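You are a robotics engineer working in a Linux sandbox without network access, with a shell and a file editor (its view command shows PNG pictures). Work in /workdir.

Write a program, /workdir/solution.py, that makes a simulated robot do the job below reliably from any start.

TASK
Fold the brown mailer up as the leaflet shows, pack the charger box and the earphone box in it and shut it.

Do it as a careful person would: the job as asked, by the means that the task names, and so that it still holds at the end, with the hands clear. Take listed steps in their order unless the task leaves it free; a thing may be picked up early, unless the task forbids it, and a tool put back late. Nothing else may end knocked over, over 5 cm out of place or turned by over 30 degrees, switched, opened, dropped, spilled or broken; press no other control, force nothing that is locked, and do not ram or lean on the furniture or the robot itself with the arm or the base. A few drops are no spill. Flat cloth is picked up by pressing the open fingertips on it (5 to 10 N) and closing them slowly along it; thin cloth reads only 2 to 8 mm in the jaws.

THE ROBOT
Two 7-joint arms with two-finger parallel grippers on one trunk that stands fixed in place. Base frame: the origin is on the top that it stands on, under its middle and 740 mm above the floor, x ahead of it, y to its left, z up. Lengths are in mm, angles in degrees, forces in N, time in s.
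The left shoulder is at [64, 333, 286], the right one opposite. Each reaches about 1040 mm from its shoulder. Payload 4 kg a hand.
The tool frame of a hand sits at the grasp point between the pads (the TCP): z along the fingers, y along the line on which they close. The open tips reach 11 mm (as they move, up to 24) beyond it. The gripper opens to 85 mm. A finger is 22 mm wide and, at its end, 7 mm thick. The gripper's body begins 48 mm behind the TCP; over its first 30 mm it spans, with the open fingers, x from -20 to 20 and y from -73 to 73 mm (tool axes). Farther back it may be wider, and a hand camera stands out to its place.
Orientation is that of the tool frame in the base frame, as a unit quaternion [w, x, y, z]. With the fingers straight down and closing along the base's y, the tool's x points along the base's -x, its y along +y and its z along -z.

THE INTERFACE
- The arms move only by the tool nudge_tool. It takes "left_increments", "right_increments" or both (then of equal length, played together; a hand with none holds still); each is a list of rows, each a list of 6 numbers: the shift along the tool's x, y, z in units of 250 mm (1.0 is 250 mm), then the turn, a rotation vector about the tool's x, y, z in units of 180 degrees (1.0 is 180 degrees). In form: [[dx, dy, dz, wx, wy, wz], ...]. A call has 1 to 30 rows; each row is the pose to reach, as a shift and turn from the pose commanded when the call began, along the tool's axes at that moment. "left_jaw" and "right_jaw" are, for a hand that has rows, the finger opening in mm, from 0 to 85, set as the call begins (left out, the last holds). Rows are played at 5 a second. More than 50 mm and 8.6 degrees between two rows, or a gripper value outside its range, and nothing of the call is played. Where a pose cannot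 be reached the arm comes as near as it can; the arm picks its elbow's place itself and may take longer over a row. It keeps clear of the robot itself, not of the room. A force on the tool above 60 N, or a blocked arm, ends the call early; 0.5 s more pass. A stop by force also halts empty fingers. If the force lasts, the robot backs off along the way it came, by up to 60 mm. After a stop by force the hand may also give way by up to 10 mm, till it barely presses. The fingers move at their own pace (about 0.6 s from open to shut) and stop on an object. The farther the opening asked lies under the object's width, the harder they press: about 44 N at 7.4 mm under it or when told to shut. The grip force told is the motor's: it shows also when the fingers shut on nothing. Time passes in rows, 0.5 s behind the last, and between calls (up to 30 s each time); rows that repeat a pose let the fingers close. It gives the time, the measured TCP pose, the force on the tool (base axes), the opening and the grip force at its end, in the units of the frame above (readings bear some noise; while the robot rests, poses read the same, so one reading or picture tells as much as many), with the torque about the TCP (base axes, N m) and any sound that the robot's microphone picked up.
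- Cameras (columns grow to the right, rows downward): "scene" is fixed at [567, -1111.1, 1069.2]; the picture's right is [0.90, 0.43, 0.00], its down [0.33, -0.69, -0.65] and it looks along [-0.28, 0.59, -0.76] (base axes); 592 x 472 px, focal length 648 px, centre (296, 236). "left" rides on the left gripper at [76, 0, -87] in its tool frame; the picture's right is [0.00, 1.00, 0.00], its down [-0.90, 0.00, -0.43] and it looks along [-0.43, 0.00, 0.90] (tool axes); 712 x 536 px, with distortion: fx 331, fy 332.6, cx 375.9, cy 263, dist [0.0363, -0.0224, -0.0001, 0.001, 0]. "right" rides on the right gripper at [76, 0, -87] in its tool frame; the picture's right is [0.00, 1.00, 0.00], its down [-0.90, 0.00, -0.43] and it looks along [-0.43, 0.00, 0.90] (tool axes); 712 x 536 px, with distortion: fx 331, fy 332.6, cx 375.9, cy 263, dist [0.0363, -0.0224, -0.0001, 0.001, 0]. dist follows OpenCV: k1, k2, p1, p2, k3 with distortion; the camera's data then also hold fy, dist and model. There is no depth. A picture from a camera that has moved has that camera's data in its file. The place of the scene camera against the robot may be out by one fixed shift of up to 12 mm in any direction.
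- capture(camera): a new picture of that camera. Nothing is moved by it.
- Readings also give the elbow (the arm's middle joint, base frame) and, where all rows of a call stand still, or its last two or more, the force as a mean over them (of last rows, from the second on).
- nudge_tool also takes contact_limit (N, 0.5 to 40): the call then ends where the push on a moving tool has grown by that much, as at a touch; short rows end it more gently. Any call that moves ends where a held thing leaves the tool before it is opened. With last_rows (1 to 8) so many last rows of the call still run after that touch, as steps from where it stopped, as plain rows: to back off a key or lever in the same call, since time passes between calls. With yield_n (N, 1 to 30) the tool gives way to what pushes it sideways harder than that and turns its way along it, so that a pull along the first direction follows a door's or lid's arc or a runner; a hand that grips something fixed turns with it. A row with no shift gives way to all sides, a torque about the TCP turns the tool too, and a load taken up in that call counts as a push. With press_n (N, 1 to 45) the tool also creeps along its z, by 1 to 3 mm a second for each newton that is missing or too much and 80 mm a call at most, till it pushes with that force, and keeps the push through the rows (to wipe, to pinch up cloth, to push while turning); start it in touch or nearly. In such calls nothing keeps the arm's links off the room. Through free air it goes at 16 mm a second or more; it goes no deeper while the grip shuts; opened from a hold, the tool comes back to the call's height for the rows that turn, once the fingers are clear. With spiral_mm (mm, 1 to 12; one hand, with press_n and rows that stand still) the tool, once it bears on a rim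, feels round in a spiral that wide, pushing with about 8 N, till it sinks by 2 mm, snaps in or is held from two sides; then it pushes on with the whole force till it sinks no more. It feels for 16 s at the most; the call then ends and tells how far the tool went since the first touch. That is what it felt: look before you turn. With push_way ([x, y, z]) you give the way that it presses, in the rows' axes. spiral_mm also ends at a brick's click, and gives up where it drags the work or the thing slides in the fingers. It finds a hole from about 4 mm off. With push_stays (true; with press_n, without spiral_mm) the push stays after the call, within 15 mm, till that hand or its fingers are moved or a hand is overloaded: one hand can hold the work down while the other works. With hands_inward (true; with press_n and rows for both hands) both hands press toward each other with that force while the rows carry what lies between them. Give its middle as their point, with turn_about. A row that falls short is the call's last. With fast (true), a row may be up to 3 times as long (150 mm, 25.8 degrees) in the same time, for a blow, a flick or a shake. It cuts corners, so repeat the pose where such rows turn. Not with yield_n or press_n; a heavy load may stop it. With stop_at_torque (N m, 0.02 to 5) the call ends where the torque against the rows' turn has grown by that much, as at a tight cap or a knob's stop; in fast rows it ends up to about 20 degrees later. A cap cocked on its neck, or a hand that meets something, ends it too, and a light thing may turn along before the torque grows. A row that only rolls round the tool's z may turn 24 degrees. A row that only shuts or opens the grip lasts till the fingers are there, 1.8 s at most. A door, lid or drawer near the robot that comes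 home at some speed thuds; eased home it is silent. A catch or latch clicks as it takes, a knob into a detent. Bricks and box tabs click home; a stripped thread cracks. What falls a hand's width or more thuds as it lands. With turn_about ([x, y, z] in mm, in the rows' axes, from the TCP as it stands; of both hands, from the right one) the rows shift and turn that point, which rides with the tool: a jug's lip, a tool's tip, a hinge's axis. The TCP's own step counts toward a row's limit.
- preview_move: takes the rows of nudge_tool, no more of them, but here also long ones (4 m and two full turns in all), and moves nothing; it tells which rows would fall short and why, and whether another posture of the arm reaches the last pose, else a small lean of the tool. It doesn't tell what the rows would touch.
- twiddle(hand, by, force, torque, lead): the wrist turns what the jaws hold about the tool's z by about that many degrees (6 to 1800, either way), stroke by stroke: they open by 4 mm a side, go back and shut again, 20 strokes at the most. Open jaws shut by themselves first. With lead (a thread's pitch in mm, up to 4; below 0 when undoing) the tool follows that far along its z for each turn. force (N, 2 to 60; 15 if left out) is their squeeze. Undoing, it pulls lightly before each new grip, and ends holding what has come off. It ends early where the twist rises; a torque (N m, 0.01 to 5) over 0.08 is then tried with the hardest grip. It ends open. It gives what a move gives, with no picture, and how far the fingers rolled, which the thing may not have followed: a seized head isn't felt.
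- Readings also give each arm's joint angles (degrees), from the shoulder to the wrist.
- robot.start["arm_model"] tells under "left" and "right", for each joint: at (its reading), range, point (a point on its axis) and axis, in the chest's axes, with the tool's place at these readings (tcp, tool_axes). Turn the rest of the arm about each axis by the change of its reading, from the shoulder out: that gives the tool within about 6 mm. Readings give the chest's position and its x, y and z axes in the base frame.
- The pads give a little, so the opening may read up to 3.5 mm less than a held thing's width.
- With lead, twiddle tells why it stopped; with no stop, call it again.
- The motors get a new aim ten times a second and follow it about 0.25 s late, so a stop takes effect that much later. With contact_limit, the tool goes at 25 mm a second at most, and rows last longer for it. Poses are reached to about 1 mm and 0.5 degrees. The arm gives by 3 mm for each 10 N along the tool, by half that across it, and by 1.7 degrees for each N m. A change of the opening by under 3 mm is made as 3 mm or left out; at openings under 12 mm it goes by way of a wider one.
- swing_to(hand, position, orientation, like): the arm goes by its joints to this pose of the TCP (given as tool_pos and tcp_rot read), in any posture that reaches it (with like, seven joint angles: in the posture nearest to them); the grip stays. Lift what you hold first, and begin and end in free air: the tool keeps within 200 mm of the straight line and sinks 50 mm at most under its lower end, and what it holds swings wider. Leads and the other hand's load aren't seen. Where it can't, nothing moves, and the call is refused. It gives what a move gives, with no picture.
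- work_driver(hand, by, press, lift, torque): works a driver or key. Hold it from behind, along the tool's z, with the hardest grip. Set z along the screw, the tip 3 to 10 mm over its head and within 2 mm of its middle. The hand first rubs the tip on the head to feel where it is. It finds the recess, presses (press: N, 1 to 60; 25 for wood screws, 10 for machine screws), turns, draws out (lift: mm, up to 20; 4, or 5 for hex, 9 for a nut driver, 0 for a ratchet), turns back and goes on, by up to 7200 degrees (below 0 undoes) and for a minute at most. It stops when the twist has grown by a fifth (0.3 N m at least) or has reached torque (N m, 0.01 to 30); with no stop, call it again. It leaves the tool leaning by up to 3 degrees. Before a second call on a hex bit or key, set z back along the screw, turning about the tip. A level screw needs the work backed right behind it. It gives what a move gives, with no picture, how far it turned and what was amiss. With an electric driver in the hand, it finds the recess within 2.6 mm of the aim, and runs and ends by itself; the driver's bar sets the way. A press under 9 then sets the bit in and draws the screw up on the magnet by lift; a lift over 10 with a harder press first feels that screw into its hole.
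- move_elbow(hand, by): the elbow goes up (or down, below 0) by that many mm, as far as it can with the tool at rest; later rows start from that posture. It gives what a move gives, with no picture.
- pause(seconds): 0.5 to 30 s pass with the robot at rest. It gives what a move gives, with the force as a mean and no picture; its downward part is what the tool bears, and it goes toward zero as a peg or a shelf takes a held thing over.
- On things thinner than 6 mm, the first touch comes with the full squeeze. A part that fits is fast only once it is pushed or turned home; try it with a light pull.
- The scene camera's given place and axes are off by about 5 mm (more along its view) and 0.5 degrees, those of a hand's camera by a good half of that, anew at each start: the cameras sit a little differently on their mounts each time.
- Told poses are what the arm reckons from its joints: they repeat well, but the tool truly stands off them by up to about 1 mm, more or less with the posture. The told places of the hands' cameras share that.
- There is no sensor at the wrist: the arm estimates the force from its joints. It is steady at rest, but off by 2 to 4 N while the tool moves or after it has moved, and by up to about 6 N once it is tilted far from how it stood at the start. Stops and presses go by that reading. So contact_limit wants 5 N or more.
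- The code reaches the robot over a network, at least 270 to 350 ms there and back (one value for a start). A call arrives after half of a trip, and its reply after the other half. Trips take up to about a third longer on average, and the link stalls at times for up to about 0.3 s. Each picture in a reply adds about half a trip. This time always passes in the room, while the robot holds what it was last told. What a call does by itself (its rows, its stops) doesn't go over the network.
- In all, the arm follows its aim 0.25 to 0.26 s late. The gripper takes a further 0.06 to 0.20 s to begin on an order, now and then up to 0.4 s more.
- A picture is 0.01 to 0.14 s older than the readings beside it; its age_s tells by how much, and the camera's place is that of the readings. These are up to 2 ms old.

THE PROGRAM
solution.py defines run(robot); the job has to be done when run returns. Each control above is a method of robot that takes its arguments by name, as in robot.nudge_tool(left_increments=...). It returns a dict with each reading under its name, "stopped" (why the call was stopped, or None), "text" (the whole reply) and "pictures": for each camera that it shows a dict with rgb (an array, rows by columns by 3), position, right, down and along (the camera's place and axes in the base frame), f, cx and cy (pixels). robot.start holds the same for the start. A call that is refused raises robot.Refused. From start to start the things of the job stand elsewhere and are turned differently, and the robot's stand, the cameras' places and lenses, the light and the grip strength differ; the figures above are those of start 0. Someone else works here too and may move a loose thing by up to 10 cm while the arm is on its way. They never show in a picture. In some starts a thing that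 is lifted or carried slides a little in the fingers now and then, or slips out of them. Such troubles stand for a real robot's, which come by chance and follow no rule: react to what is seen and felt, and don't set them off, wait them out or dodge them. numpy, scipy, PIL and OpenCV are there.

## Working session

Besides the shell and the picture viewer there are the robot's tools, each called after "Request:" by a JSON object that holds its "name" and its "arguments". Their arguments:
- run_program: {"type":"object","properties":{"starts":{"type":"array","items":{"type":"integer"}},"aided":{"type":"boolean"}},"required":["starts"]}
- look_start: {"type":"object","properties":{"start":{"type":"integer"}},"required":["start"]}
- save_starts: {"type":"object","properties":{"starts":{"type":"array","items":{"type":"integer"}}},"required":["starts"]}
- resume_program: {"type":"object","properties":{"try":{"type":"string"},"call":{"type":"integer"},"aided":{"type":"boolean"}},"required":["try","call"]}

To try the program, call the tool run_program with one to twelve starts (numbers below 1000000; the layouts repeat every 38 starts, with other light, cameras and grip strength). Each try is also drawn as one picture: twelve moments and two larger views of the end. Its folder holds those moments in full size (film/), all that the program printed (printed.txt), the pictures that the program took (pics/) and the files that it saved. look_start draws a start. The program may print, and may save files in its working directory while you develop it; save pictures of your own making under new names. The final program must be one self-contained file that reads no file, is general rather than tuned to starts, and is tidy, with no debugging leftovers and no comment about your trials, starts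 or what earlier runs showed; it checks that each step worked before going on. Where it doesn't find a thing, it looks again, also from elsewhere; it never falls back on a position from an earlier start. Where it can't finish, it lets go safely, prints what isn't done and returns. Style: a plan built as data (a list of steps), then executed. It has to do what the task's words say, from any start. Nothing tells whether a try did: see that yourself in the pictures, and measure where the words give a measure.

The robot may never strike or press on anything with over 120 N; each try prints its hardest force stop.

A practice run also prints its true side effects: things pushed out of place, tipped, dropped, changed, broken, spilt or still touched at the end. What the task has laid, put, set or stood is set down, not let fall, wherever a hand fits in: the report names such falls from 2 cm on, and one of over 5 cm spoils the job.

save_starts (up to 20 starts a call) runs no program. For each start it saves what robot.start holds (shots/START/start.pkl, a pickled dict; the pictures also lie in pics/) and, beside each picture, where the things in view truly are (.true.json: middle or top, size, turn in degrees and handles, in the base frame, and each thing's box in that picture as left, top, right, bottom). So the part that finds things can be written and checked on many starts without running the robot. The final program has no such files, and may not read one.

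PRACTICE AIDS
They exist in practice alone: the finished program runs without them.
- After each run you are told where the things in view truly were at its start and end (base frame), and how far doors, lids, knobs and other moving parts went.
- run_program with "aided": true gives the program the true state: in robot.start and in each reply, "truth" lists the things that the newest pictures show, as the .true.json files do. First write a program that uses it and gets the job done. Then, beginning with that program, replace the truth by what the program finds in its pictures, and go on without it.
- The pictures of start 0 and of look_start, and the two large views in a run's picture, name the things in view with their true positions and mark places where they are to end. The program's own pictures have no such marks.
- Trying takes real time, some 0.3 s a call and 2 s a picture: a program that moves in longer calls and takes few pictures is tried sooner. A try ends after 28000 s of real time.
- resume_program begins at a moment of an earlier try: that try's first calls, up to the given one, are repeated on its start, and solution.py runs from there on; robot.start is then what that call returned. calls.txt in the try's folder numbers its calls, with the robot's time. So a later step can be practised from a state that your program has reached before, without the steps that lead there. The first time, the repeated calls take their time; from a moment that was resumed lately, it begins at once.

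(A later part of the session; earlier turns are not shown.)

```bash
cd /workdir; cat src/p5_vision.py
```

```text
# ---------------------------------------------------------------- seeing

CAMERAS = ("scene", *HANDS)
FLAW_SPREAD = {"scene": np.array([8, 8, 10, 0.5, 0.5, 0.5]),       # how far cameras may sit off
               **dict.fromkeys(HANDS, np.array([2.5, 2.5, 3.5, 0.3, 0.3, 0.3]))}
ROUND = np.arange(0.0, 360.0, 30.0)
FINGER_LINKS = [(k, k + 1) for k in (0, 1, 2, 3, 5, 6, 7, 8)] + [(3, 8), (4, 9)]


def blurred(image, sigma):
    return cv2.GaussianBlur(image, (0, 0), sigma)


def ramp(values, low, high):
    return np.clip(2 * (values - low) / (high - low) - 1, -1, 1)


def looked_up(image, pixels, how=cv2.INTER_LINEAR):
    """The image's values at those pixels, and zero outside it."""
    count = pixels.size // 2
    spots = np.resize(np.float32(pixels.clip(-9, 9999)), (count // 1000 + 1, 1000, 2))
    values = cv2.remap(image, spots, None, how).reshape(-1, *image.shape[2:])
    return values[:count].reshape(pixels.shape[:-1] + image.shape[2:])


def robot_balls(reading, poses):
    """Balls, (x, y, z, radius) each, that fill the outline of the whole robot."""
    rods = [(np.r_[a, r], np.r_[b, r]) for a, b, r in STAND]
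    for hand in HANDS:
        balls = np.c_[hand_balls(poses[hand]), RADII[:IN_HAND]]
        elbow = np.r_[reading[hand + "_elbow"], 58]
        rods += [(balls[a], balls[b]) for a, b in FINGER_LINKS] + [(ball, ball) for ball in balls]
        rods += [(balls[-1], elbow), (elbow, np.r_[SHOULDER[hand], 58])]
    return np.concatenate([np.linspace(a, b, int(3 * norm(b - a) / a[3]) + 1) for a, b in rods])


class View:
    """A picture, with its camera's place and how far each pixel sees past the robot."""

    def __init__(self, camera, picture, balls, flaws):
        self.camera, self.flaws = camera, flaws
        self.position = np.array(picture["position"], float)
        self.axes = np.array([picture[axis] for axis in ("right", "down", "along")], float)
        self.focal = np.array([picture["f"], picture.get("fy", picture["f"])])
        self.centre = np.array([picture["cx"], picture["cy"]])
        self.dist = picture.get("dist", np.zeros(5))
        self.rgb = np.asarray(picture["rgb"], np.float32) + 2
        self.free = np.full(self.rgb.shape[:2], 9999, np.float32)
        self.hide(balls)

    def hide(self, balls):
        """Count what lies behind these balls as unseen."""
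        offsets = balls[:, :3] - self.position
        distance = norm(offsets)
        rows = np.flatnonzero((distance > 1.25 * balls[:, 3]) & (offsets @ self.axes[2] > 0.3 * distance))
        rows = rows[np.argsort(-distance[rows])]
        rims = stack(cos(ROUND), sin(ROUND)) @ np.linalg.svd(offsets[rows, None])[2][:, 1:]
        rims = self.project(balls[rows, None, :3] + balls[rows, None, 3:] * rims)[0]
        free = np.full_like(self.free, 9999)
        for rim, near in zip(np.int32(rims.clip(-3000, 3000)), (distance - balls[:, 3])[rows]):
            cv2.fillConvexPoly(free, rim, float(near))
        self.free = np.minimum(self.free, free)

    def project(self, points):
        """The pixels at which points show, and their distances."""
        flaw = self.flaws[self.camera]
        axes = self.axes.T @ cv2.Rodrigues(np.radians(flaw[3:]))[0]
        p = (points - self.position) @ axes - flaw[:3]
        x, y = np.moveaxis(p[..., :2] / np.maximum(p[..., 2:], 1.0), -1, 0)
        k1, k2, p1, p2, k3 = self.dist
        r = np.minimum(x * x + y * y, 2.3)
        gain = 1 + r * (k1 + r * (k2 + r * k3)) + 2 * (p1 * y + p2 * x).clip(-0.01, 0.01)
        return self.centre + self.focal * stack(x * gain + p2 * r, y * gain + p1 * r), norm(p)

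    def shows(self, points):
        pixels, distance = self.project(points)
        return pixels, looked_up(self.free, pixels, cv2.INTER_NEAREST) > distance

    def develop(self, grey):
        """Work out what each pixel looks like, given the camera's colour for plain grey."""
        rgb = self.rgb / grey
        red, green, blue = np.moveaxis(np.log(blurred(rgb, 1.5)), -1, 0)
        slope = np.hypot(*np.gradient(np.log(blurred(rgb.mean(-1), 1.0) + 15)))
        brown = ramp(red - green, 0.04, 0.11)
        teal = ramp(green - red, 0.1, 0.3)
        printed = ramp(blurred(np.float32(slope > 0.02), 3.0), 0.1, 0.6)
        self.looks = {
            "brown": brown, "teal": teal, "grey": ramp((red + green) / 2 - blue, 0.07, 0.02),
            "not brown": -brown, "printed white": np.minimum(printed, -np.maximum(brown, teal))}
        self.warmth = blurred(rgb @ np.float32([2, -1, -1]), 1.0) / 65
        self.shade = 2 * np.log(blurred(rgb, 0.8) + 15)


def plain_grey(views):
    """A camera's colour for the table: the least yellow of what lies round the robot."""
    ground = stack(*np.meshgrid(np.arange(-200, 500, 6), np.arange(-500, 500, 6)), 0)
    colours = []
    for view in views:
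        pixels, shown = view.shows(ground)
        colours.append(looked_up(blurred(view.rgb, 2.5), pixels[shown]))
    colours = np.log(np.concatenate(colours).clip(1))
    colours = colours[colours[:, 1] > np.percentile(colours[:, 1], 40)]
    tints = colours - colours[:, 1:2]
    yellow = tints[:, 0] / 2 - tints[:, 2]
    return np.float32(np.exp(np.median(tints[yellow <= np.percentile(yellow, 35)], 0)))


def evidence(views, look, points):
    """How much points have that look in the views that show them, from -1 to 1."""
    total, count = 0.0, 0.3
    for view in views:
        pixels, shown = view.shows(points)
        total, count = total + shown * looked_up(view.looks[look], pixels), count + shown
    return np.float32(total / count)


def search(views, look, inside, outside, centre, reach, turns, step):
    """Places round a centre, and how well a thing with that look inside alone fits each."""
    points = np.r_[inside, outside]
    weights = np.r_[np.ones(len(inside)) / len(inside), -np.ones(len(outside)) / len(outside)]
    half, margin = int(reach / step), int(norm(points[:, :2]).max() / step) + 1
    count = 2 * half + 1
    line = step * np.arange(-half - margin, half + margin + 1)
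    x, y = np.meshgrid(centre[0] + line, centre[1] + line, indexing="ij")
    layers = {z: evidence(views, look, stack(x, y, z)) for z in set(points[:, 2])}
    scores = np.zeros((len(turns), count, count), np.float32)
    for score, turn in zip(scores, turns):
        cells = np.round(turned(points, turn) / step).astype(int) + margin
        for (i, j), z, weight in zip(cells, points[:, 2], np.float32(weights)):
            score += weight * layers[z][i:i + count, j:j + count]
    kept = np.s_[margin:-margin, margin:-margin]
    best = scores.argmax(0)
    return stack(x[kept], y[kept], np.asarray(turns)[best]).reshape(-1, 3), scores.max(0).ravel()


def along_sides(corners, spacing):
    """Points along a polygon's sides, and each side's direction."""
    points, ways = [], []
    for a, b in zip(corners, np.roll(corners, -1, 0)):
        count = int(np.ceil(norm(b - a) / spacing))
        points += [a + (b - a) * (k + 0.5) / count for k in range(count)]
        ways += [(b - a) / norm(b - a) for _ in range(count)]
    return np.array(points), np.array(ways)


def rectangle(half, z):
    return np.array([(x * half[0], y * half[1], z) for x, y in ((1, 1), (-1, 1), (-1, -1), (1, -1))])


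def lattice(half, counts, z):
    x, y = np.meshgrid(*(np.linspace(-h, h, n) for h, n in zip(half, counts)))
    return stack(x.ravel(), y.ravel(), z)


class Solid:
    """The edges of a stiff thing's faces.  Its state is its place."""
    gain, slack = 1.0, 0.6      # how much a step in brightness counts, and how true its edges lie

    def __init__(self, faces, spacing):
        rows = [(*point, *way, *np.cross(face[1] - face[0], face[2] - face[1]))
                for face in faces for point, way in zip(*along_sides(face, spacing))]
        self.points, self.ways, self.normals = np.split(np.array(rows), 3, 1)

    def frame(self, place):
        return to_base(place * [0, 0, 1], np.eye(3)), place * [1, 1, 0]

    def edges(self, state):
        axes, origin = self.frame(state)
        return self.points @ axes + origin, self.ways @ axes

    def sight(self, state, eye):
        """Which edge points an eye sees; none is known to stand against a plain ground."""
        axes, origin = self.frame(state)
        facing = (((eye - origin) @ axes.T - self.points) * self.normals).sum(-1) > 0
        return facing, np.zeros(self.points.shape)


class Held(Solid):
    """A box in a hand.  Its state is the grip: the hand's pose in the box's frame."""

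    def __init__(self, name, hand_pose):
        super().__init__(box_faces(name), 6)
        self.hand_pose = hand_pose

    def frame(self, grip):
        axes = hand_axes(grip).T @ hand_axes(self.hand_pose)
        return axes, self.hand_pose[:3] - grip[:3] @ axes


def box_faces(name):
    top, foot = (rectangle(BOXES[name] / 2, z) for z in (BOXES[name][2], 0))
    return [top] + [np.array([top[k], top[k - 1], foot[k - 1], foot[k]]) for k in range(4)]


class Card:
    """The edges of both faces of the mailer.  Its state is its place and its folds."""
    gain, slack = 0.5, 1.4

    def __init__(self):
        rows = []
        for index, (name, panel) in enumerate(PANELS.items()):
            for point, way in zip(*along_sides(panel.outline, 9)):
                out = np.cross(way, UP)
                out *= np.sign(out @ (point - panel.outline.mean(0)))
                across = [k for k, (other, next_to) in enumerate(PANELS.items())
                          if other != name and next_to.gap(point + 0.6 * out) < 0.1 - CARD / 2]
                joined = [max(k, index) for k in across if name == PANELS[NAMES[k]].parent
                          or panel.parent == NAMES[k]]
                if joined or not across:
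                    rows += [(index, max(joined, default=0), face, *point, *way, *out)
                             for face in (1, -1)]
        rows = np.array(rows)
        self.panel, self.crease, self.face = rows[:, :3].astype(int).T
        self.points, self.ways, self.outs = np.split(rows[:, 3:], 3, 1)

    def local(self, state):
        """In the mailer's frame: the points, and each one's panel's rotation."""
        frames = list(panel_frames(dict(zip(NAMES, state[3:]))).values())[1:]
        matrices, shifts = (np.array(part)[self.panel] for part in zip(*frames))
        mitre = np.tan(np.radians(state[3:].clip(-100, 100) / 2))[self.crease, None]
        points = self.points + CARD / 2 * self.face[:, None] * (UP - mitre * self.outs)
        return np.einsum("nij,nj->ni", matrices, points) + shifts, matrices

    def edges(self, state):
        points, matrices = self.local(state)
        ways = np.einsum("nij,nj->ni", matrices, self.ways)
        return to_base(state[:3], points), to_base(state[:3] * [0, 0, 1], ways)

    def sight(self, state, eye):
        """Which contours an eye sees and, for those on the whole card's rim, the way out."""
        points, matrices = self.local(state)
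        eye, folds = to_local(state[:3], eye), dict(zip(NAMES, state[3:]))
        rays = np.einsum("nij,ni->nj", matrices, eye - points)
        faces, cuts = self.face * rays[:, 2] > 0, (rays * self.outs).sum(-1) > 0
        seen = np.where(self.crease, faces & (self.face * state[3:][self.crease] < -25), faces != cuts)
        out = np.cross(rays, self.ways)
        out *= np.sign((out * (self.outs + self.face[:, None] * UP)).sum(-1, keepdims=True))
        out = np.einsum("nij,nj->ni", matrices, out / np.maximum(norm(out), 1e-6)[:, None])
        beside, rim = points + 1.6 * out, np.zeros(len(points), bool)
        seen[seen] = ~behind_card(beside[seen], eye, folds)
        rim[seen] = ~behind_card(4 * beside[seen] - 3 * eye, eye, folds)
        return seen, to_base(state[:3] * [0, 0, 1], out * rim[:, None])


NAMES = list(PANELS)
MAILER = Card()
PROFILE = np.linspace(-1, 1, 25)


def matches(view, shape, state, reach):
    """Where a view shows the shape's edges, within that reach of where they are expected.

    Gives the edge points looked for, the pixels found, their normals, the pixels a mm and
    how clear each is.  On the card's rim, only an edge at which the brown ends will do.
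    """
    points, ways = shape.edges(state)
    seen, outward = shape.sight(state, view.position)
    pixels, distance = view.project(points)
    along, out = (view.project(points + step)[0] - pixels for step in (ways, outward))
    scale = view.focal[0] / distance
    normals = turned(along, 90) / np.maximum(norm(along), 1e-6)[:, None]
    normals[(normals * out).sum(-1) < 0] *= -1
    width = np.clip(reach * scale, 3, 48)[:, None]
    ends = pixels[:, None] + (width * [-1.1, 0, 1.1])[..., None] * normals[:, None]
    seen &= (looked_up(view.free, ends, cv2.INTER_NEAREST) > distance[:, None]).all(-1)
    rows = np.flatnonzero(seen & (norm(along) > 0.3 * scale))
    pixels, normals, along, width, rim = (
        part[rows] for part in (pixels, normals, along, width, outward.any(-1)))
    line = pixels[:, None] + (width * PROFILE)[..., None] * normals[:, None]
    half = np.maximum(width / 12, 1.2)[..., None] * normals[:, None]

    def beside(image, offset):
        return np.mean([np.atleast_3d(looked_up(image, line + by * along[:, None] + offset))
                        for by in (-3, -1, 1, 3)], 0)
    edge, weight = shape.gain * norm(beside(view.shade, -half) - beside(view.shade, half)), 1.0
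    if rim.any():
        edge += rim[:, None] * (beside(view.warmth, -half) - beside(view.warmth, half))[..., 0]
        within, beyond = (beside(view.looks["brown"], by * half)[:, 1:-1, 0] for by in (-3, 3))
        weight = np.where(rim[:, None], (1 + within) * (1 - beyond) / 4, 1)
    peaks = (edge[:, 1:-1] >= edge[:, :-2]) & (edge[:, 1:-1] >= edge[:, 2:])
    worth = peaks * weight * edge[:, 1:-1] * np.exp(-PROFILE[1:-1] ** 2)
    top, each = worth.argmax(-1) + 1, np.arange(len(rows))
    before, peak, after = (edge[each, top + k] for k in (-1, 0, 1))
    fine = np.clip((after - before) / np.maximum(4 * peak - 2 * (before + after), 1e-6), -1, 1)
    found = line[each, top] + fine[:, None] * width / 12 * normals
    return rows, found, normals, scale[rows], (ramp(worth.max(-1), 0.05, 0.16) + 1) / 2


@dataclass
class Fit:
    state: np.ndarray
    doubt: np.ndarray       # the standard error of each figure of the state
    met: np.ndarray         # how well each edge point that was looked for was found, from 0 to 1
    lead: float = 0.0       # by how much its score beats that of any other reading

    def share(self):
        return self.met.sum() / (len(self.met) + 2)

    def score(self):
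        return (self.met - 0.42).sum()


def align(views, shape, guess, spread, reaches, cameras=()):
    """Fit a shape's state to the edges in the views; those cameras' flaws are fitted too."""
    free, flaws = np.flatnonzero(spread), views[0].flaws
    scales = np.concatenate([spread[free], *(FLAW_SPREAD[camera] for camera in cameras)])
    figures = np.concatenate([0 * free, *(flaws[camera] for camera in cameras)]) / scales

    def state_of(figures):
        change, state = figures * scales, guess.astype(float)
        state[free] += change[:len(free)]
        flaws.update(zip(cameras, change[len(free):].reshape(-1, 6)))
        return state

    def misses(figures):
        points = shape.edges(state_of(figures))[0]
        return np.concatenate([((view.project(points[rows])[0] - found) * normals).sum(-1)
                               for view, (rows, found, normals, *_) in zip(views, seen)])

    for reach in reaches:
        seen = [matches(view, shape, state_of(figures), reach) for view in views]
        *_, scale, clarity = (np.concatenate(part) for part in zip(*seen))
        noise = np.hypot(0.4, max(shape.slack, reach / 5) * scale)
        miss = misses(figures) / noise
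        slopes = np.array([(misses(figures + 0.01 * unit) / noise - miss) / 0.01
                           for unit in np.eye(len(figures))])
        change = np.zeros(len(figures))
        for _ in range(6):
            agree = clarity / (1 + ((miss + change @ slopes) / 2) ** 2) ** 2
            weighted = slopes * agree / 6
            stiffness = weighted @ slopes.T + np.eye(len(figures))
            change = -np.linalg.solve(stiffness, weighted @ miss + figures)
        figures = figures + change
    doubt = np.zeros(len(guess))
    doubt[free] = (np.sqrt(np.diag(np.linalg.inv(stiffness))) * scales)[:len(free)]
    return Fit(state_of(figures), doubt, agree)


def board(half, heights):
    """Points on the leaflet's board."""
    points = np.array([(x, 0, z) for z in heights for x in np.multiply(half, LEAFLET[0])], float)
    points[:, 1] = points[:, 2] * np.tan(np.radians(LEAFLET_RAKE)) - LEAFLET[1]
    return points


def find_table(views):
    inside, outside = (along_sides(rectangle(TABLE + by, 0), 45)[0] for by in (-22, 22))
    places, scores = search(views, "grey", np.r_[inside, lattice(TABLE - 90, (16, 8), 0)], outside,
                            (0, 0), 640, np.arange(-90, 90, 2.0), 12)
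    bases = np.array([SHOULDER[hand] for hand in HANDS])
    scores[(np.abs(to_local(places[:, None], bases)[..., :2]) > TABLE + 30).any((1, 2))] = -9
    fit = align(views, Solid([rectangle(TABLE, 0)], 25), places[scores.argmax()],
                np.array([15, 15, 1.5]), (25, 14, 8))
    return fit.state if fit.share() > 0.25 and fit.doubt[:2].max() < 12 else None


def find_leaflet(views, table):
    """The table, turned so that the leaflet stands toward its +y edge, and the leaflet."""
    columns, rows = np.array([-0.64, 0, 0.64]), np.array([42, 120, 196])      # of its drawings
    drawings = board(np.r_[columns - 0.08, columns + 0.08], np.r_[rows - 9, rows + 9])
    paper = np.r_[board((-0.95, -0.32, 0.32, 0.95), np.r_[rows, 84, 160]), board(columns, (84, 160))]
    shape = Solid([board((-1, 1), (0, LEAFLET[2]))[[0, 1, 3, 2]]], 12)
    found = []
    for side in (table, table + [0, 0, 180]):
        middle = to_base(side, np.array([0, 230.0, 0]))
        places, scores = search(views, "grey", paper, drawings, middle, 560,
                                side[2] + np.arange(-33, 34, 3.0), 7)
        scores[(np.abs(to_local(side, places)[:, :2] - [0, 230]) > [560, 90]).any(-1)] = -9
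        fit = align(views, shape, places[scores.argmax()], np.array([8, 8, 2]), (12, 8, 5))
        found.append((scores.max() + fit.share(), side, fit.state))
    merit, side, place = max(found, key=lambda choice: choice[0])
    return (side, place) if merit > 1.05 else (table, None)


def card_patches(folds, spacing):
    """For each panel, points all over it."""
    flat = stack(*np.meshgrid(np.arange(-230, 231, spacing), np.arange(-119, 286, spacing)), CARD / 2)
    frames = panel_frames(folds)
    return [flat[panel.gap(flat) <= -CARD / 2] @ frames[name][0].T + frames[name][1]
            for name, panel in PANELS.items()]


def find_card(views, folds, centre, reach, turns):
    """The place at which the mailer, so folded, covers the most that is brown."""
    points = np.concatenate(card_patches(folds, 19))
    points[:, 2] = 2 + 12 * np.round(points[:, 2] / 12)
    places, scores = search(views, "brown", points, points[:0], centre, reach, turns, 6)
    return places[scores.argmax()] if scores.max() > 0.25 else None


def fold_spreads(folds, loose):
    """How far each fold may be off; what lies flat or is locked in a rolled side stays so."""
    spreads = {name: 12.0 if name in loose else 4.0 * (outline[:, 2].max() > 8)
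               for name, outline in outlines(folds).items()}
    for side in SIDES:
        if folds[f"{side} outer wall"] > 78:
            locked = ("front ear", "back ear", "wall top", "inner wall", "outer wall")
            spreads.update({f"{side} {part}": 0.0 for part in locked})
            spreads[f"{side} outer wall"] = 12.0 * (f"{side} outer wall" in loose)
    if "lid" not in loose:
        spreads["lid"] /= 3
    return list(spreads.values())


def fit_card(views, place, folds, loose=()):
    """The mailer as the views show it near that place; the loose panels may be well off."""
    return align(views, MAILER, np.r_[place, list(folds.values())],
                 np.r_[6, 6, 2.5, fold_spreads(folds, loose)], (16, 11, 7, 5, 4))


def folds_of(fit):
    return dict(zip(NAMES, fit.state[3:]))


def read_card(views, place, folds, guesses):
    """The best fit for these guesses at the folds; the first is the likeliest."""
    fits = [fit_card(views, place, {**folds, **guess}, guess) for guess in guesses]
    scores = np.array([fit.score() + 4 * (fit is fits[0]) for fit in fits])
    best = fits[scores.argmax()]
    rivals = [np.abs(fit.state - best.state)[3:].max() > 15 for fit in fits]
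    return replace(best, lead=scores.max() - scores[rivals].max(initial=-999))


BOX_STARTS = [(0, 0), (0, -20), (0, 20), (-18, 0), (18, 0), (0, 90)]     # shift along it, turn


def find_packed(views, name, mailer, others):
    """The place of a box in the tray, beside those others, in the mailer's frame, or None."""
    top = lattice(BOXES[name][:2] / 2 - 3, (9, 5), BOXES[name][2] + CARD)
    places, scores = search(views, "not brown", top, top[:0], mailer, 90, np.arange(0, 180, 10.0), 4)
    places = np.c_[to_local(mailer, places)[:, :2], places[:, 2] - mailer[2]]
    scores[(np.abs(to_base(places[:, None], top)[..., :2]) > TRAY[:2]).any((1, 2))] = -9
    for other in others:
        scores[norm(places[:, :2] - other[:2]) < 48] = -9
    log('   packed', name, places[scores.argmax()], '%.2f' % scores.max())
    return places[scores.argmax()] if scores.max() > 0.25 else None


def find_box(views, name, centre, reach, allowed):
    """The place of a box that lies flat on the table, or None."""
    half, top = BOXES[name][:2] / 2, BOXES[name][2]
    look = "teal" if name == "earphone box" else "printed white"
    inside = np.r_[lattice(half - 7, (7, 4), top), lattice(half - 7, (5, 3), 0)]
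    places, scores = search(views, look, inside, along_sides(rectangle(half + 26, top / 2), 30)[0],
                            centre, reach, np.arange(0, 180, 10.0), 4)
    scores[~allowed(places)] = -9
    shape, fits = Solid(box_faces(name), 6), []
    for _ in range(3):
        place, score = places[scores.argmax()], scores.max()
        scores[norm(places[:, :2] - place[:2]) < 45] = -9
        for along, turn in BOX_STARTS * bool(score > 0.2):
            guess = place + np.r_[along * cos(place[2]), along * sin(place[2]), turn]
            fit = align(views, shape, guess, np.array([10, 10, 15]), (12, 10, 7, 5, 3))
            fits.append((fit.share() + 0.3 * score, fit))
            if fit.share() > 0.8:
                break
    merit, fit = max(fits, key=lambda choice: choice[0], default=(0, None))
    log('   box', name, np.round([100*f[0] for f in fits]), fit and round(fit.share(), 2), fit and fit.doubt)
    return fit.state if merit > 0.85 else None


class Eyes:
    """Takes pictures, and keeps what has been learnt about the cameras."""

    def __init__(self, arms):
        self.arms = arms
        self.flaws = {camera: np.zeros(6) for camera in CAMERAS}
        self.greys = {}

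    def views_of(self, reply):
        balls = robot_balls(self.arms.reading, {hand: self.arms.measured(hand) for hand in HANDS})
        return [View(camera, picture, balls, self.flaws) for camera, picture in reply["pictures"].items()]

    def capture(self, *cameras):
        return [view for camera in cameras
                for view in self.views_of(self.arms.robot.capture(camera=camera))]

    def balance(self, views):
        self.greys = {camera: plain_grey([view for view in views if view.camera == camera])
                      for camera in CAMERAS}

    def developed(self, views, scene):
        for view in views:
            view.develop(self.greys[view.camera])
        if scene.leaflet is not None:
            hide(views, to_base(scene.leaflet, board(np.linspace(-1, 1, 22), range(0, 266, 17))), 16)
        return views


def hide(views, points, radius):
    for view in views:
        view.hide(np.c_[points, np.full(len(points), radius)])


def hide_card(views, scene):
    """Count what lies behind the raised panels as unseen."""
    points = np.concatenate(card_patches(scene.folds, 7))
    hide(views, to_base(scene.mailer, points[points[:, 2] > 22]), 5)
```

```bash
cd /workdir; sed -n 1,330p src/p6_job.py
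```

```text
# ---------------------------------------------------------------- doing the job

SHOVE_FORCE = 16.0
MOST_LAG = 28.0             # an arm that is held farther from its aim counts as blocked
ASIDE = {hand: posture(hand, pose(150, 700 * SIGN[hand], 300, 0))[0] for hand in HANDS}


class Hands:
    """Moves the hands about the scene and holds the mailer."""

    def __init__(self, robot):
        self.arms, self.scene = Arms(robot), Scene()
        self.held = None    # the hand that holds the mailer, and its pose in the mailer's frame
        self.anchor = None  # where that hand took hold

    def holds(self, hand):
        return self.held is not None and self.held[0] == hand

    def body(self, hand):
        return posture(hand, self.arms.told[hand])[0]

    def route(self, hand, goal, load=None):
        return plan_route(self.scene, hand, self.arms.told[hand], goal, self.body(OTHER[hand]), load)

    def follow(self, hand, route):
        """Play a route; a long swing round the arm's base is made in parts."""
        swing = np.abs(way_from_base(hand, route) - way_from_base(hand, self.arms.told[hand]))
        parts = swing // (swing.max() / (swing.max() // 65 + 1) + 1)
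        for part in np.split(route, np.flatnonzero(np.diff(parts)) + 1):
            stopped = self.arms.play({hand: part})
            if not stopped:
                self.arms.raise_elbow(hand)
            if stopped or norm((self.arms.told[hand] - part[-1])[:3]) > 10:
                raise Halt(f"the {hand} hand didn't get through: {stopped or 'it fell short'}")

    def make_room(self, hand, poses, always=False):
        """Take this hand out of the way of those poses of the other hand."""
        other = posture(OTHER[hand], np.reshape(poses, (-1, 7)))[0]
        if not always and mutual_gap(other, self.body(hand)).min() > 45:
            return
        rests = rest_poses(self.scene, hand, self.arms.told[hand])
        balls, room, _ = self.scene.reach(hand, rests)
        apart = mutual_gap(balls[:, None], other).min(-1)
        merit = (3 * np.minimum(room, 30) + 6 * np.minimum(apart, 35) + np.minimum(apart, 200 if always else 90)
                 - 0.1 * norm((rests - self.arms.told[hand])[:, :4]))
        for index in [k for k in np.argsort(-merit) if room[k] > 5][:5]:
            route = self.route(hand, rests[index])
            if route is not None:
                return self.follow(hand, route)

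    def travel(self, hand, goal, load=None):
        """Go through free air; the other hand makes room if it is free to."""
        other, route, gap = OTHER[hand], None, 0
        if not self.holds(other):
            route = plan_route(self.scene, hand, self.arms.told[hand], goal, ASIDE[other], load)
            wanted = np.reshape(goal if route is None else route, (-1, 7))
            self.make_room(other, wanted)
            gap = mutual_gap(posture(hand, wanted)[0], self.body(other)).min()
        if route is None or gap < 40:
            detour = self.route(hand, goal, load)
            route = route if detour is None and gap > ARMS_APART else detour
        if route is None:
            raise Halt(f"there is no clear way for the {hand} hand")
        self.follow(hand, route)

    def at(self, poses):
        return placed(self.scene.mailer, poses)

    def way_in(self, hold):
        """The poses that lead down to a hold; a pinch comes over its panel's edge."""
        if backs(hold):
            return np.array([drawn_back(shifted(hold, y=14), 70), shifted(hold, y=14), hold])
        if not pinches(hold):
            return np.array([drawn_back(hold, 80), drawn_back(hold, 8)])
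        name = "front wall" if hold[Y] < 0 else "flap"
        out, z = underside(self.scene.folds[name], 58)
        out *= np.sign(hold[Y])
        edge = shifted(drawn_back(hold, max(z - 8 - hold[Z], 1)), y=out)
        return np.array([drawn_back(edge, 42), edge, hold])

    def press(self, hand, force, touch=None):
        """Bear down from the pose of first touch till the force is there.  Returns the force."""
        touch = self.arms.told[hand] if touch is None else touch
        free, depth = self.arms.force(hand), force / 4
        for _ in range(6):
            stopped = self.arms.move(hand, pressing(hand, touch, depth), 3)
            borne, slack = (self.arms.force(hand) - free)[2], MOST_LAG - norm(self.arms.lag(hand))
            if stopped:
                depth -= 3
            elif borne > 0.87 * force or slack < 3 or depth > force + 8:
                break
            else:
                depth += min(depth * (force / max(borne, 1) - 1), force / 4, slack)
        return borne

    def take_hold(self, hand, hold):
        if self.holds(hand) and norm(self.held[1] - hold) < 1:
            return
        self.let_go()
        way = self.at(self.way_in(hold))
        self.make_room(OTHER[hand], way)
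        self.travel(hand, way[0])
        self.held, self.anchor = (hand, hold), unwound(hand, self.at(hold))
        self.arms.move(hand, way[1:], 15)
        if backs(hold):
            good = True
        elif pinches(hold):
            self.arms.move(hand, with_jaw(way[-1], 0))
            good = 0.5 < self.arms.gap(hand) < 8
            if good and hold[Y] < 0:
                self.scene.folds = {**self.scene.folds, "front wall": 90}
        else:
            good = self.press(hand, HOLD_FORCE, self.at(hold)) > HOLD_FORCE / 2
        if not good:
            raise Halt(f"the {hand} hand didn't get hold of the mailer")

    def let_go(self):
        if self.held is None:
            return
        (hand, hold), self.held = self.held, None
        here = self.arms.told[hand]
        if pinches(hold):
            self.arms.move(hand, with_jaw(here, hold[JAW]))
        self.arms.move(hand, self.by_anchor(hold, self.way_in(hold)[::-1]), 20)

    def by_anchor(self, hold, poses):
        """Poses in the mailer's frame, counted from where that hold was taken."""
        return self.at(poses) + self.anchor - self.at(hold)

    def drag(self, hand, grip, places):
        self.take_hold(hand, grip)
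        path = with_jaw(placed(places, grip), 0)
        self.make_room(OTHER[hand], path, self.arms.told[OTHER[hand]][Z] < 280)
        stopped = self.arms.move(hand, path)
        self.anchor = with_jaw(self.arms.told[hand], grip[JAW])
        turn = self.anchor[YAW] - grip[YAW]
        self.scene.mailer = np.r_[self.anchor[:2] - turned(grip, turn), turn]
        if stopped:
            raise Halt(f"the mailer didn't come along: {stopped}")

    def shove(self, stroke):
        """Press on the flat blank and slide; it follows about half the way.  Returns the hand."""
        starts = self.at(SHOVERS)
        paths = np.array([shifted(starts, *(share * stroke[:2])) for share in np.linspace(0, 1, 5)])
        rooms = np.array([np.minimum(self.scene.reach(hand, paths)[1].min(0), 70) for hand in HANDS])
        index, choice = np.unravel_index((rooms - norm(starts[:, LEAN_X:JAW])).argmax(), rooms.shape)
        hand, start = HANDS[index], starts[choice]
        self.let_go()
        self.make_room(OTHER[hand], paths[:, choice])
        self.travel(hand, shifted(start, z=60))
        self.arms.move(hand, shifted(start, z=6), 15)
        self.press(hand, SHOVE_FORCE, start)
        self.arms.move(hand, shifted(self.arms.told[hand], *stroke[:2]), 10)
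        self.arms.move(hand, shifted(self.arms.told[hand], z=100), 25)
        self.scene.mailer = self.scene.mailer + stroke / 2
        return hand

    def lift_edge(self, hand, stroke):
        """Bear on a panel's edge, lift it and draw off.  Returns what went wrong, or None."""
        keys, toward = self.at(stroke.keys), self.scene.mailer[2] + stroke.toward
        way = stack(cos(toward), sin(toward), 0)
        stopped = self.arms.push(hand, keys, way, stroke.bears)
        beyond = (self.arms.told[hand] - keys[-1])[:3] @ way
        log('   edge beyond %.1f' % beyond, self.arms.told[hand][:3] - keys[-1][:3])
        self.arms.move(hand, shifted(self.arms.told[hand], *(-(30 + beyond) * way)), 10)
        self.arms.settle(hand)
        return stopped or ("the card's edge slipped off the fingers" if beyond > 18 else None)

    def make_up(self, hand, keys):
        """Push on till the hand is truly at the last key.  Returns what went wrong, or None."""
        way = (keys[-1] - keys[-2])[:3] / norm((keys[-1] - keys[-2])[:3])
        holder, hold = self.held
        for _ in range(3):
            given = (self.arms.measured(holder) - self.anchor) * (hold[JAW] <= GRIP_OPENING)
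            short = (keys[-1] + given - self.arms.measured(hand))[:3] @ way
            log('   short %.1f' % short)
            if short > 16:
                return "the card didn't give way"
            if short < 0.7 or self.arms.move(hand, shifted(self.arms.told[hand], *(short * way)), 8):
                break
        return None

    def strike(self, hand, strokes):
        tilt = 0.0
        for stroke in strokes:
            if stroke.unless and self.scene.folds[stroke.unless[0]] > stroke.unless[1]:
                continue
            if stroke.tilt != tilt:
                tilt, (holder, hold) = stroke.tilt, self.held
                self.arms.move(holder, with_jaw(self.by_anchor(hold, tilted(hold, tilt)), 0), 4, 2)
            if stroke.bears:
                trouble = self.lift_edge(hand, stroke)
            else:
                trouble = self.arms.move(hand, self.at(stroke.keys), stroke.step)
            if stroke.exact and not trouble:
                trouble = self.make_up(hand, self.at(stroke.keys))
            if trouble:
                here = self.arms.told[hand]
                self.arms.move(hand, drawn_back(here, max(strokes[-1].keys[-1, Z] - here[Z], 60)), 15)
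                raise Halt(trouble)
            if stroke.presses:
                self.press(hand, stroke.presses)
            if stroke.dwell:
                self.arms.wait(stroke.dwell)


# The left hand's poses for a first look round, clear of whatever the room may hold.
SURVEY = [pose(330, 170, 400, -90, jaw=85), pose(360, 170, 470, 0, 25, 180, 85),
          pose(320, 170, 440, 0, 20, 0, 85), pose(300, 200, 470, 90, jaw=85)]
SOUND = 0.45                # a fit of the mailer is trusted once this share of its edges is found


class Watch(Hands):
    """Finds the things and keeps the scene up to date."""

    def __init__(self, robot):
        super().__init__(robot)
        self.eyes = Eyes(self.arms)

    def look(self, *cameras):
        return self.eyes.developed(self.eyes.capture(*cameras), self.scene)

    def free_hand(self, point):
        return min(HANDS, key=lambda hand: 9999 * self.holds(hand) + norm(SHOULDER[hand][:2] - point[:2]))

    def view_from(self, hand, targets, unlike=()):
        """Take a hand to where its camera sees these groups of points.  Returns its pose."""
        told = self.arms.told
        for goal in plan_views(self.scene, hand, told[hand], self.body(OTHER[hand]), targets, unlike)[:5]:
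            if norm(goal - told[hand]) < 1:
                break
            route = self.route(hand, goal)
            if route is not None:
                with suppress(Halt):    # a look from short of the goal is still a look
                    self.follow(hand, route)
                break
        return told[hand].copy()

    def card_marks(self, names=PANELS):
        shapes = outlines(self.scene.folds)
        points = np.concatenate([along_sides(shapes[name], 14)[0] for name in names])
        return to_base(self.scene.mailer, points[::len(points) // 70 + 1])

    def look_round(self):
        """Find the table, the leaflet and the blank from high up.  Returns the views."""
        arms, scene, eyes = self.arms, self.scene, self.eyes
        views = eyes.views_of(arms.robot.start)
        for count, stance in enumerate(SURVEY):
            arms.play({hand: arms.path(hand, [
                with_jaw(shifted(arms.told[hand], z=max(330 - arms.told[hand][Z], 0)), 85),
                stance * [1, SIGN[hand], 1, SIGN[hand], 1, 1, 1]]) for hand in HANDS})
            for hand in HANDS:
                arms.raise_elbow(hand)
            views += eyes.capture(*CAMERAS)
            if count:
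                eyes.balance(views)
                table = find_table(eyes.developed(views, scene))
                if table is not None:
                    scene.table, scene.leaflet = find_leaflet(views, table)
                if scene.leaflet is not None:
                    scene.mailer = find_card(eyes.developed(views, scene), FLAT, (250, 0), 620,
                                             np.arange(0, 360, 5.0))
                if scene.mailer is not None:
                    return views
        raise Halt("the table, the leaflet and the flat mailer weren't all found")

    def survey(self):
        """Find everything, and learn from close views of the blank how the cameras sit."""
        scene, views = self.scene, self.look_round()
        for hand in sorted(HANDS, key=lambda hand: SIGN[hand] * scene.mailer[1]):
            first = self.view_from(hand, [self.card_marks()])
            views += self.look(hand)
            self.view_from(hand, [self.card_marks()], [first])
            views += self.look(hand)
            if SIGN[hand] * scene.mailer[1] <= 0:
                with suppress(Halt):
                    self.make_room(hand, pose(*scene.mailer[:2], 150, 0), always=True)
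        fit = align(views, MAILER, np.r_[scene.mailer, np.zeros(len(PANELS))],
                    np.r_[10, 10, 4, np.zeros(len(PANELS))], (14, 9, 6, 4, 3, 3), CAMERAS)
        scene.mailer = fit.state[:3]
        log('calibrated', scene.mailer, fit.doubt[:3], round(fit.share(), 2), self.eyes.flaws)
        for name in reversed(BOXES):
            if not self.spot_box(views, name, np.array([200, 0]), 800):
                self.seek_box(name, scene.mailer)

    def see_mailer(self, views, guesses=({},)):
        """Bring the mailer's place and folds up to date, if the fit is sound.  Returns the fit."""
        scene = self.scene
        fit = read_card(views, scene.mailer, scene.folds, guesses)
        poor = lambda: len(fit.met) > 60 and fit.share() < 0.6
        if poor() and scene.folds["back wall"] > 20:        # the lid may have sunk or risen
            name = "lid" if scene.folds["right outer wall"] > 78 else "back wall"
            fit = max(fit, *(read_card(views, scene.mailer, {**scene.folds, name: scene.folds[name] + by},
                                       guesses) for by in (-22, -11, 11)), key=Fit.score)
        if poor():                                          # the mailer may have been moved
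            place = find_card(views, folds_of(fit), scene.mailer, 160,
                              scene.mailer[2] + np.arange(-50, 51, 5.0))
            if place is not None:
                fit = max(fit, read_card(views, place, scene.folds, guesses), key=Fit.score)
        if fit.share() > SOUND:
            scene.mailer, scene.folds = fit.state[:3], folds_of(fit)
        return fit

    def confirm(self, views, tolerance):
        """Make sure that the mailer still lies about where it was last seen."""
        expected = self.scene.mailer
        fit = self.see_mailer(views)
        if fit.score() < -10 or norm((self.scene.mailer - expected) * [1, 1, 2]) > tolerance:
            raise Halt("the mailer has been moved")

    def inspect(self, hand, names=(), guesses=({},)):
        """Look at those panels, from elsewhere if need be, till their folds are known."""
        views, stances = [], []
        for _ in range(3):
            targets = [self.card_marks(names or PANELS), self.card_marks()]
            stances.append(self.view_from(hand, targets, stances))
            views += self.look(hand) if views else self.look("scene", hand)
            fit = self.see_mailer(views, guesses)
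            if fit.share() > SOUND + 0.1 and fit.doubt[:2].max() < 1.2 and fit.lead > 8:
                return
        if fit.share() <= SOUND:
            raise Halt("the mailer wasn't found where it should be")

    def spot_box(self, views, name, centre, reach):
        """Look for a box on the table in these views.  Returns whether it was found."""
        scene = self.scene

        def allowed(places):
```

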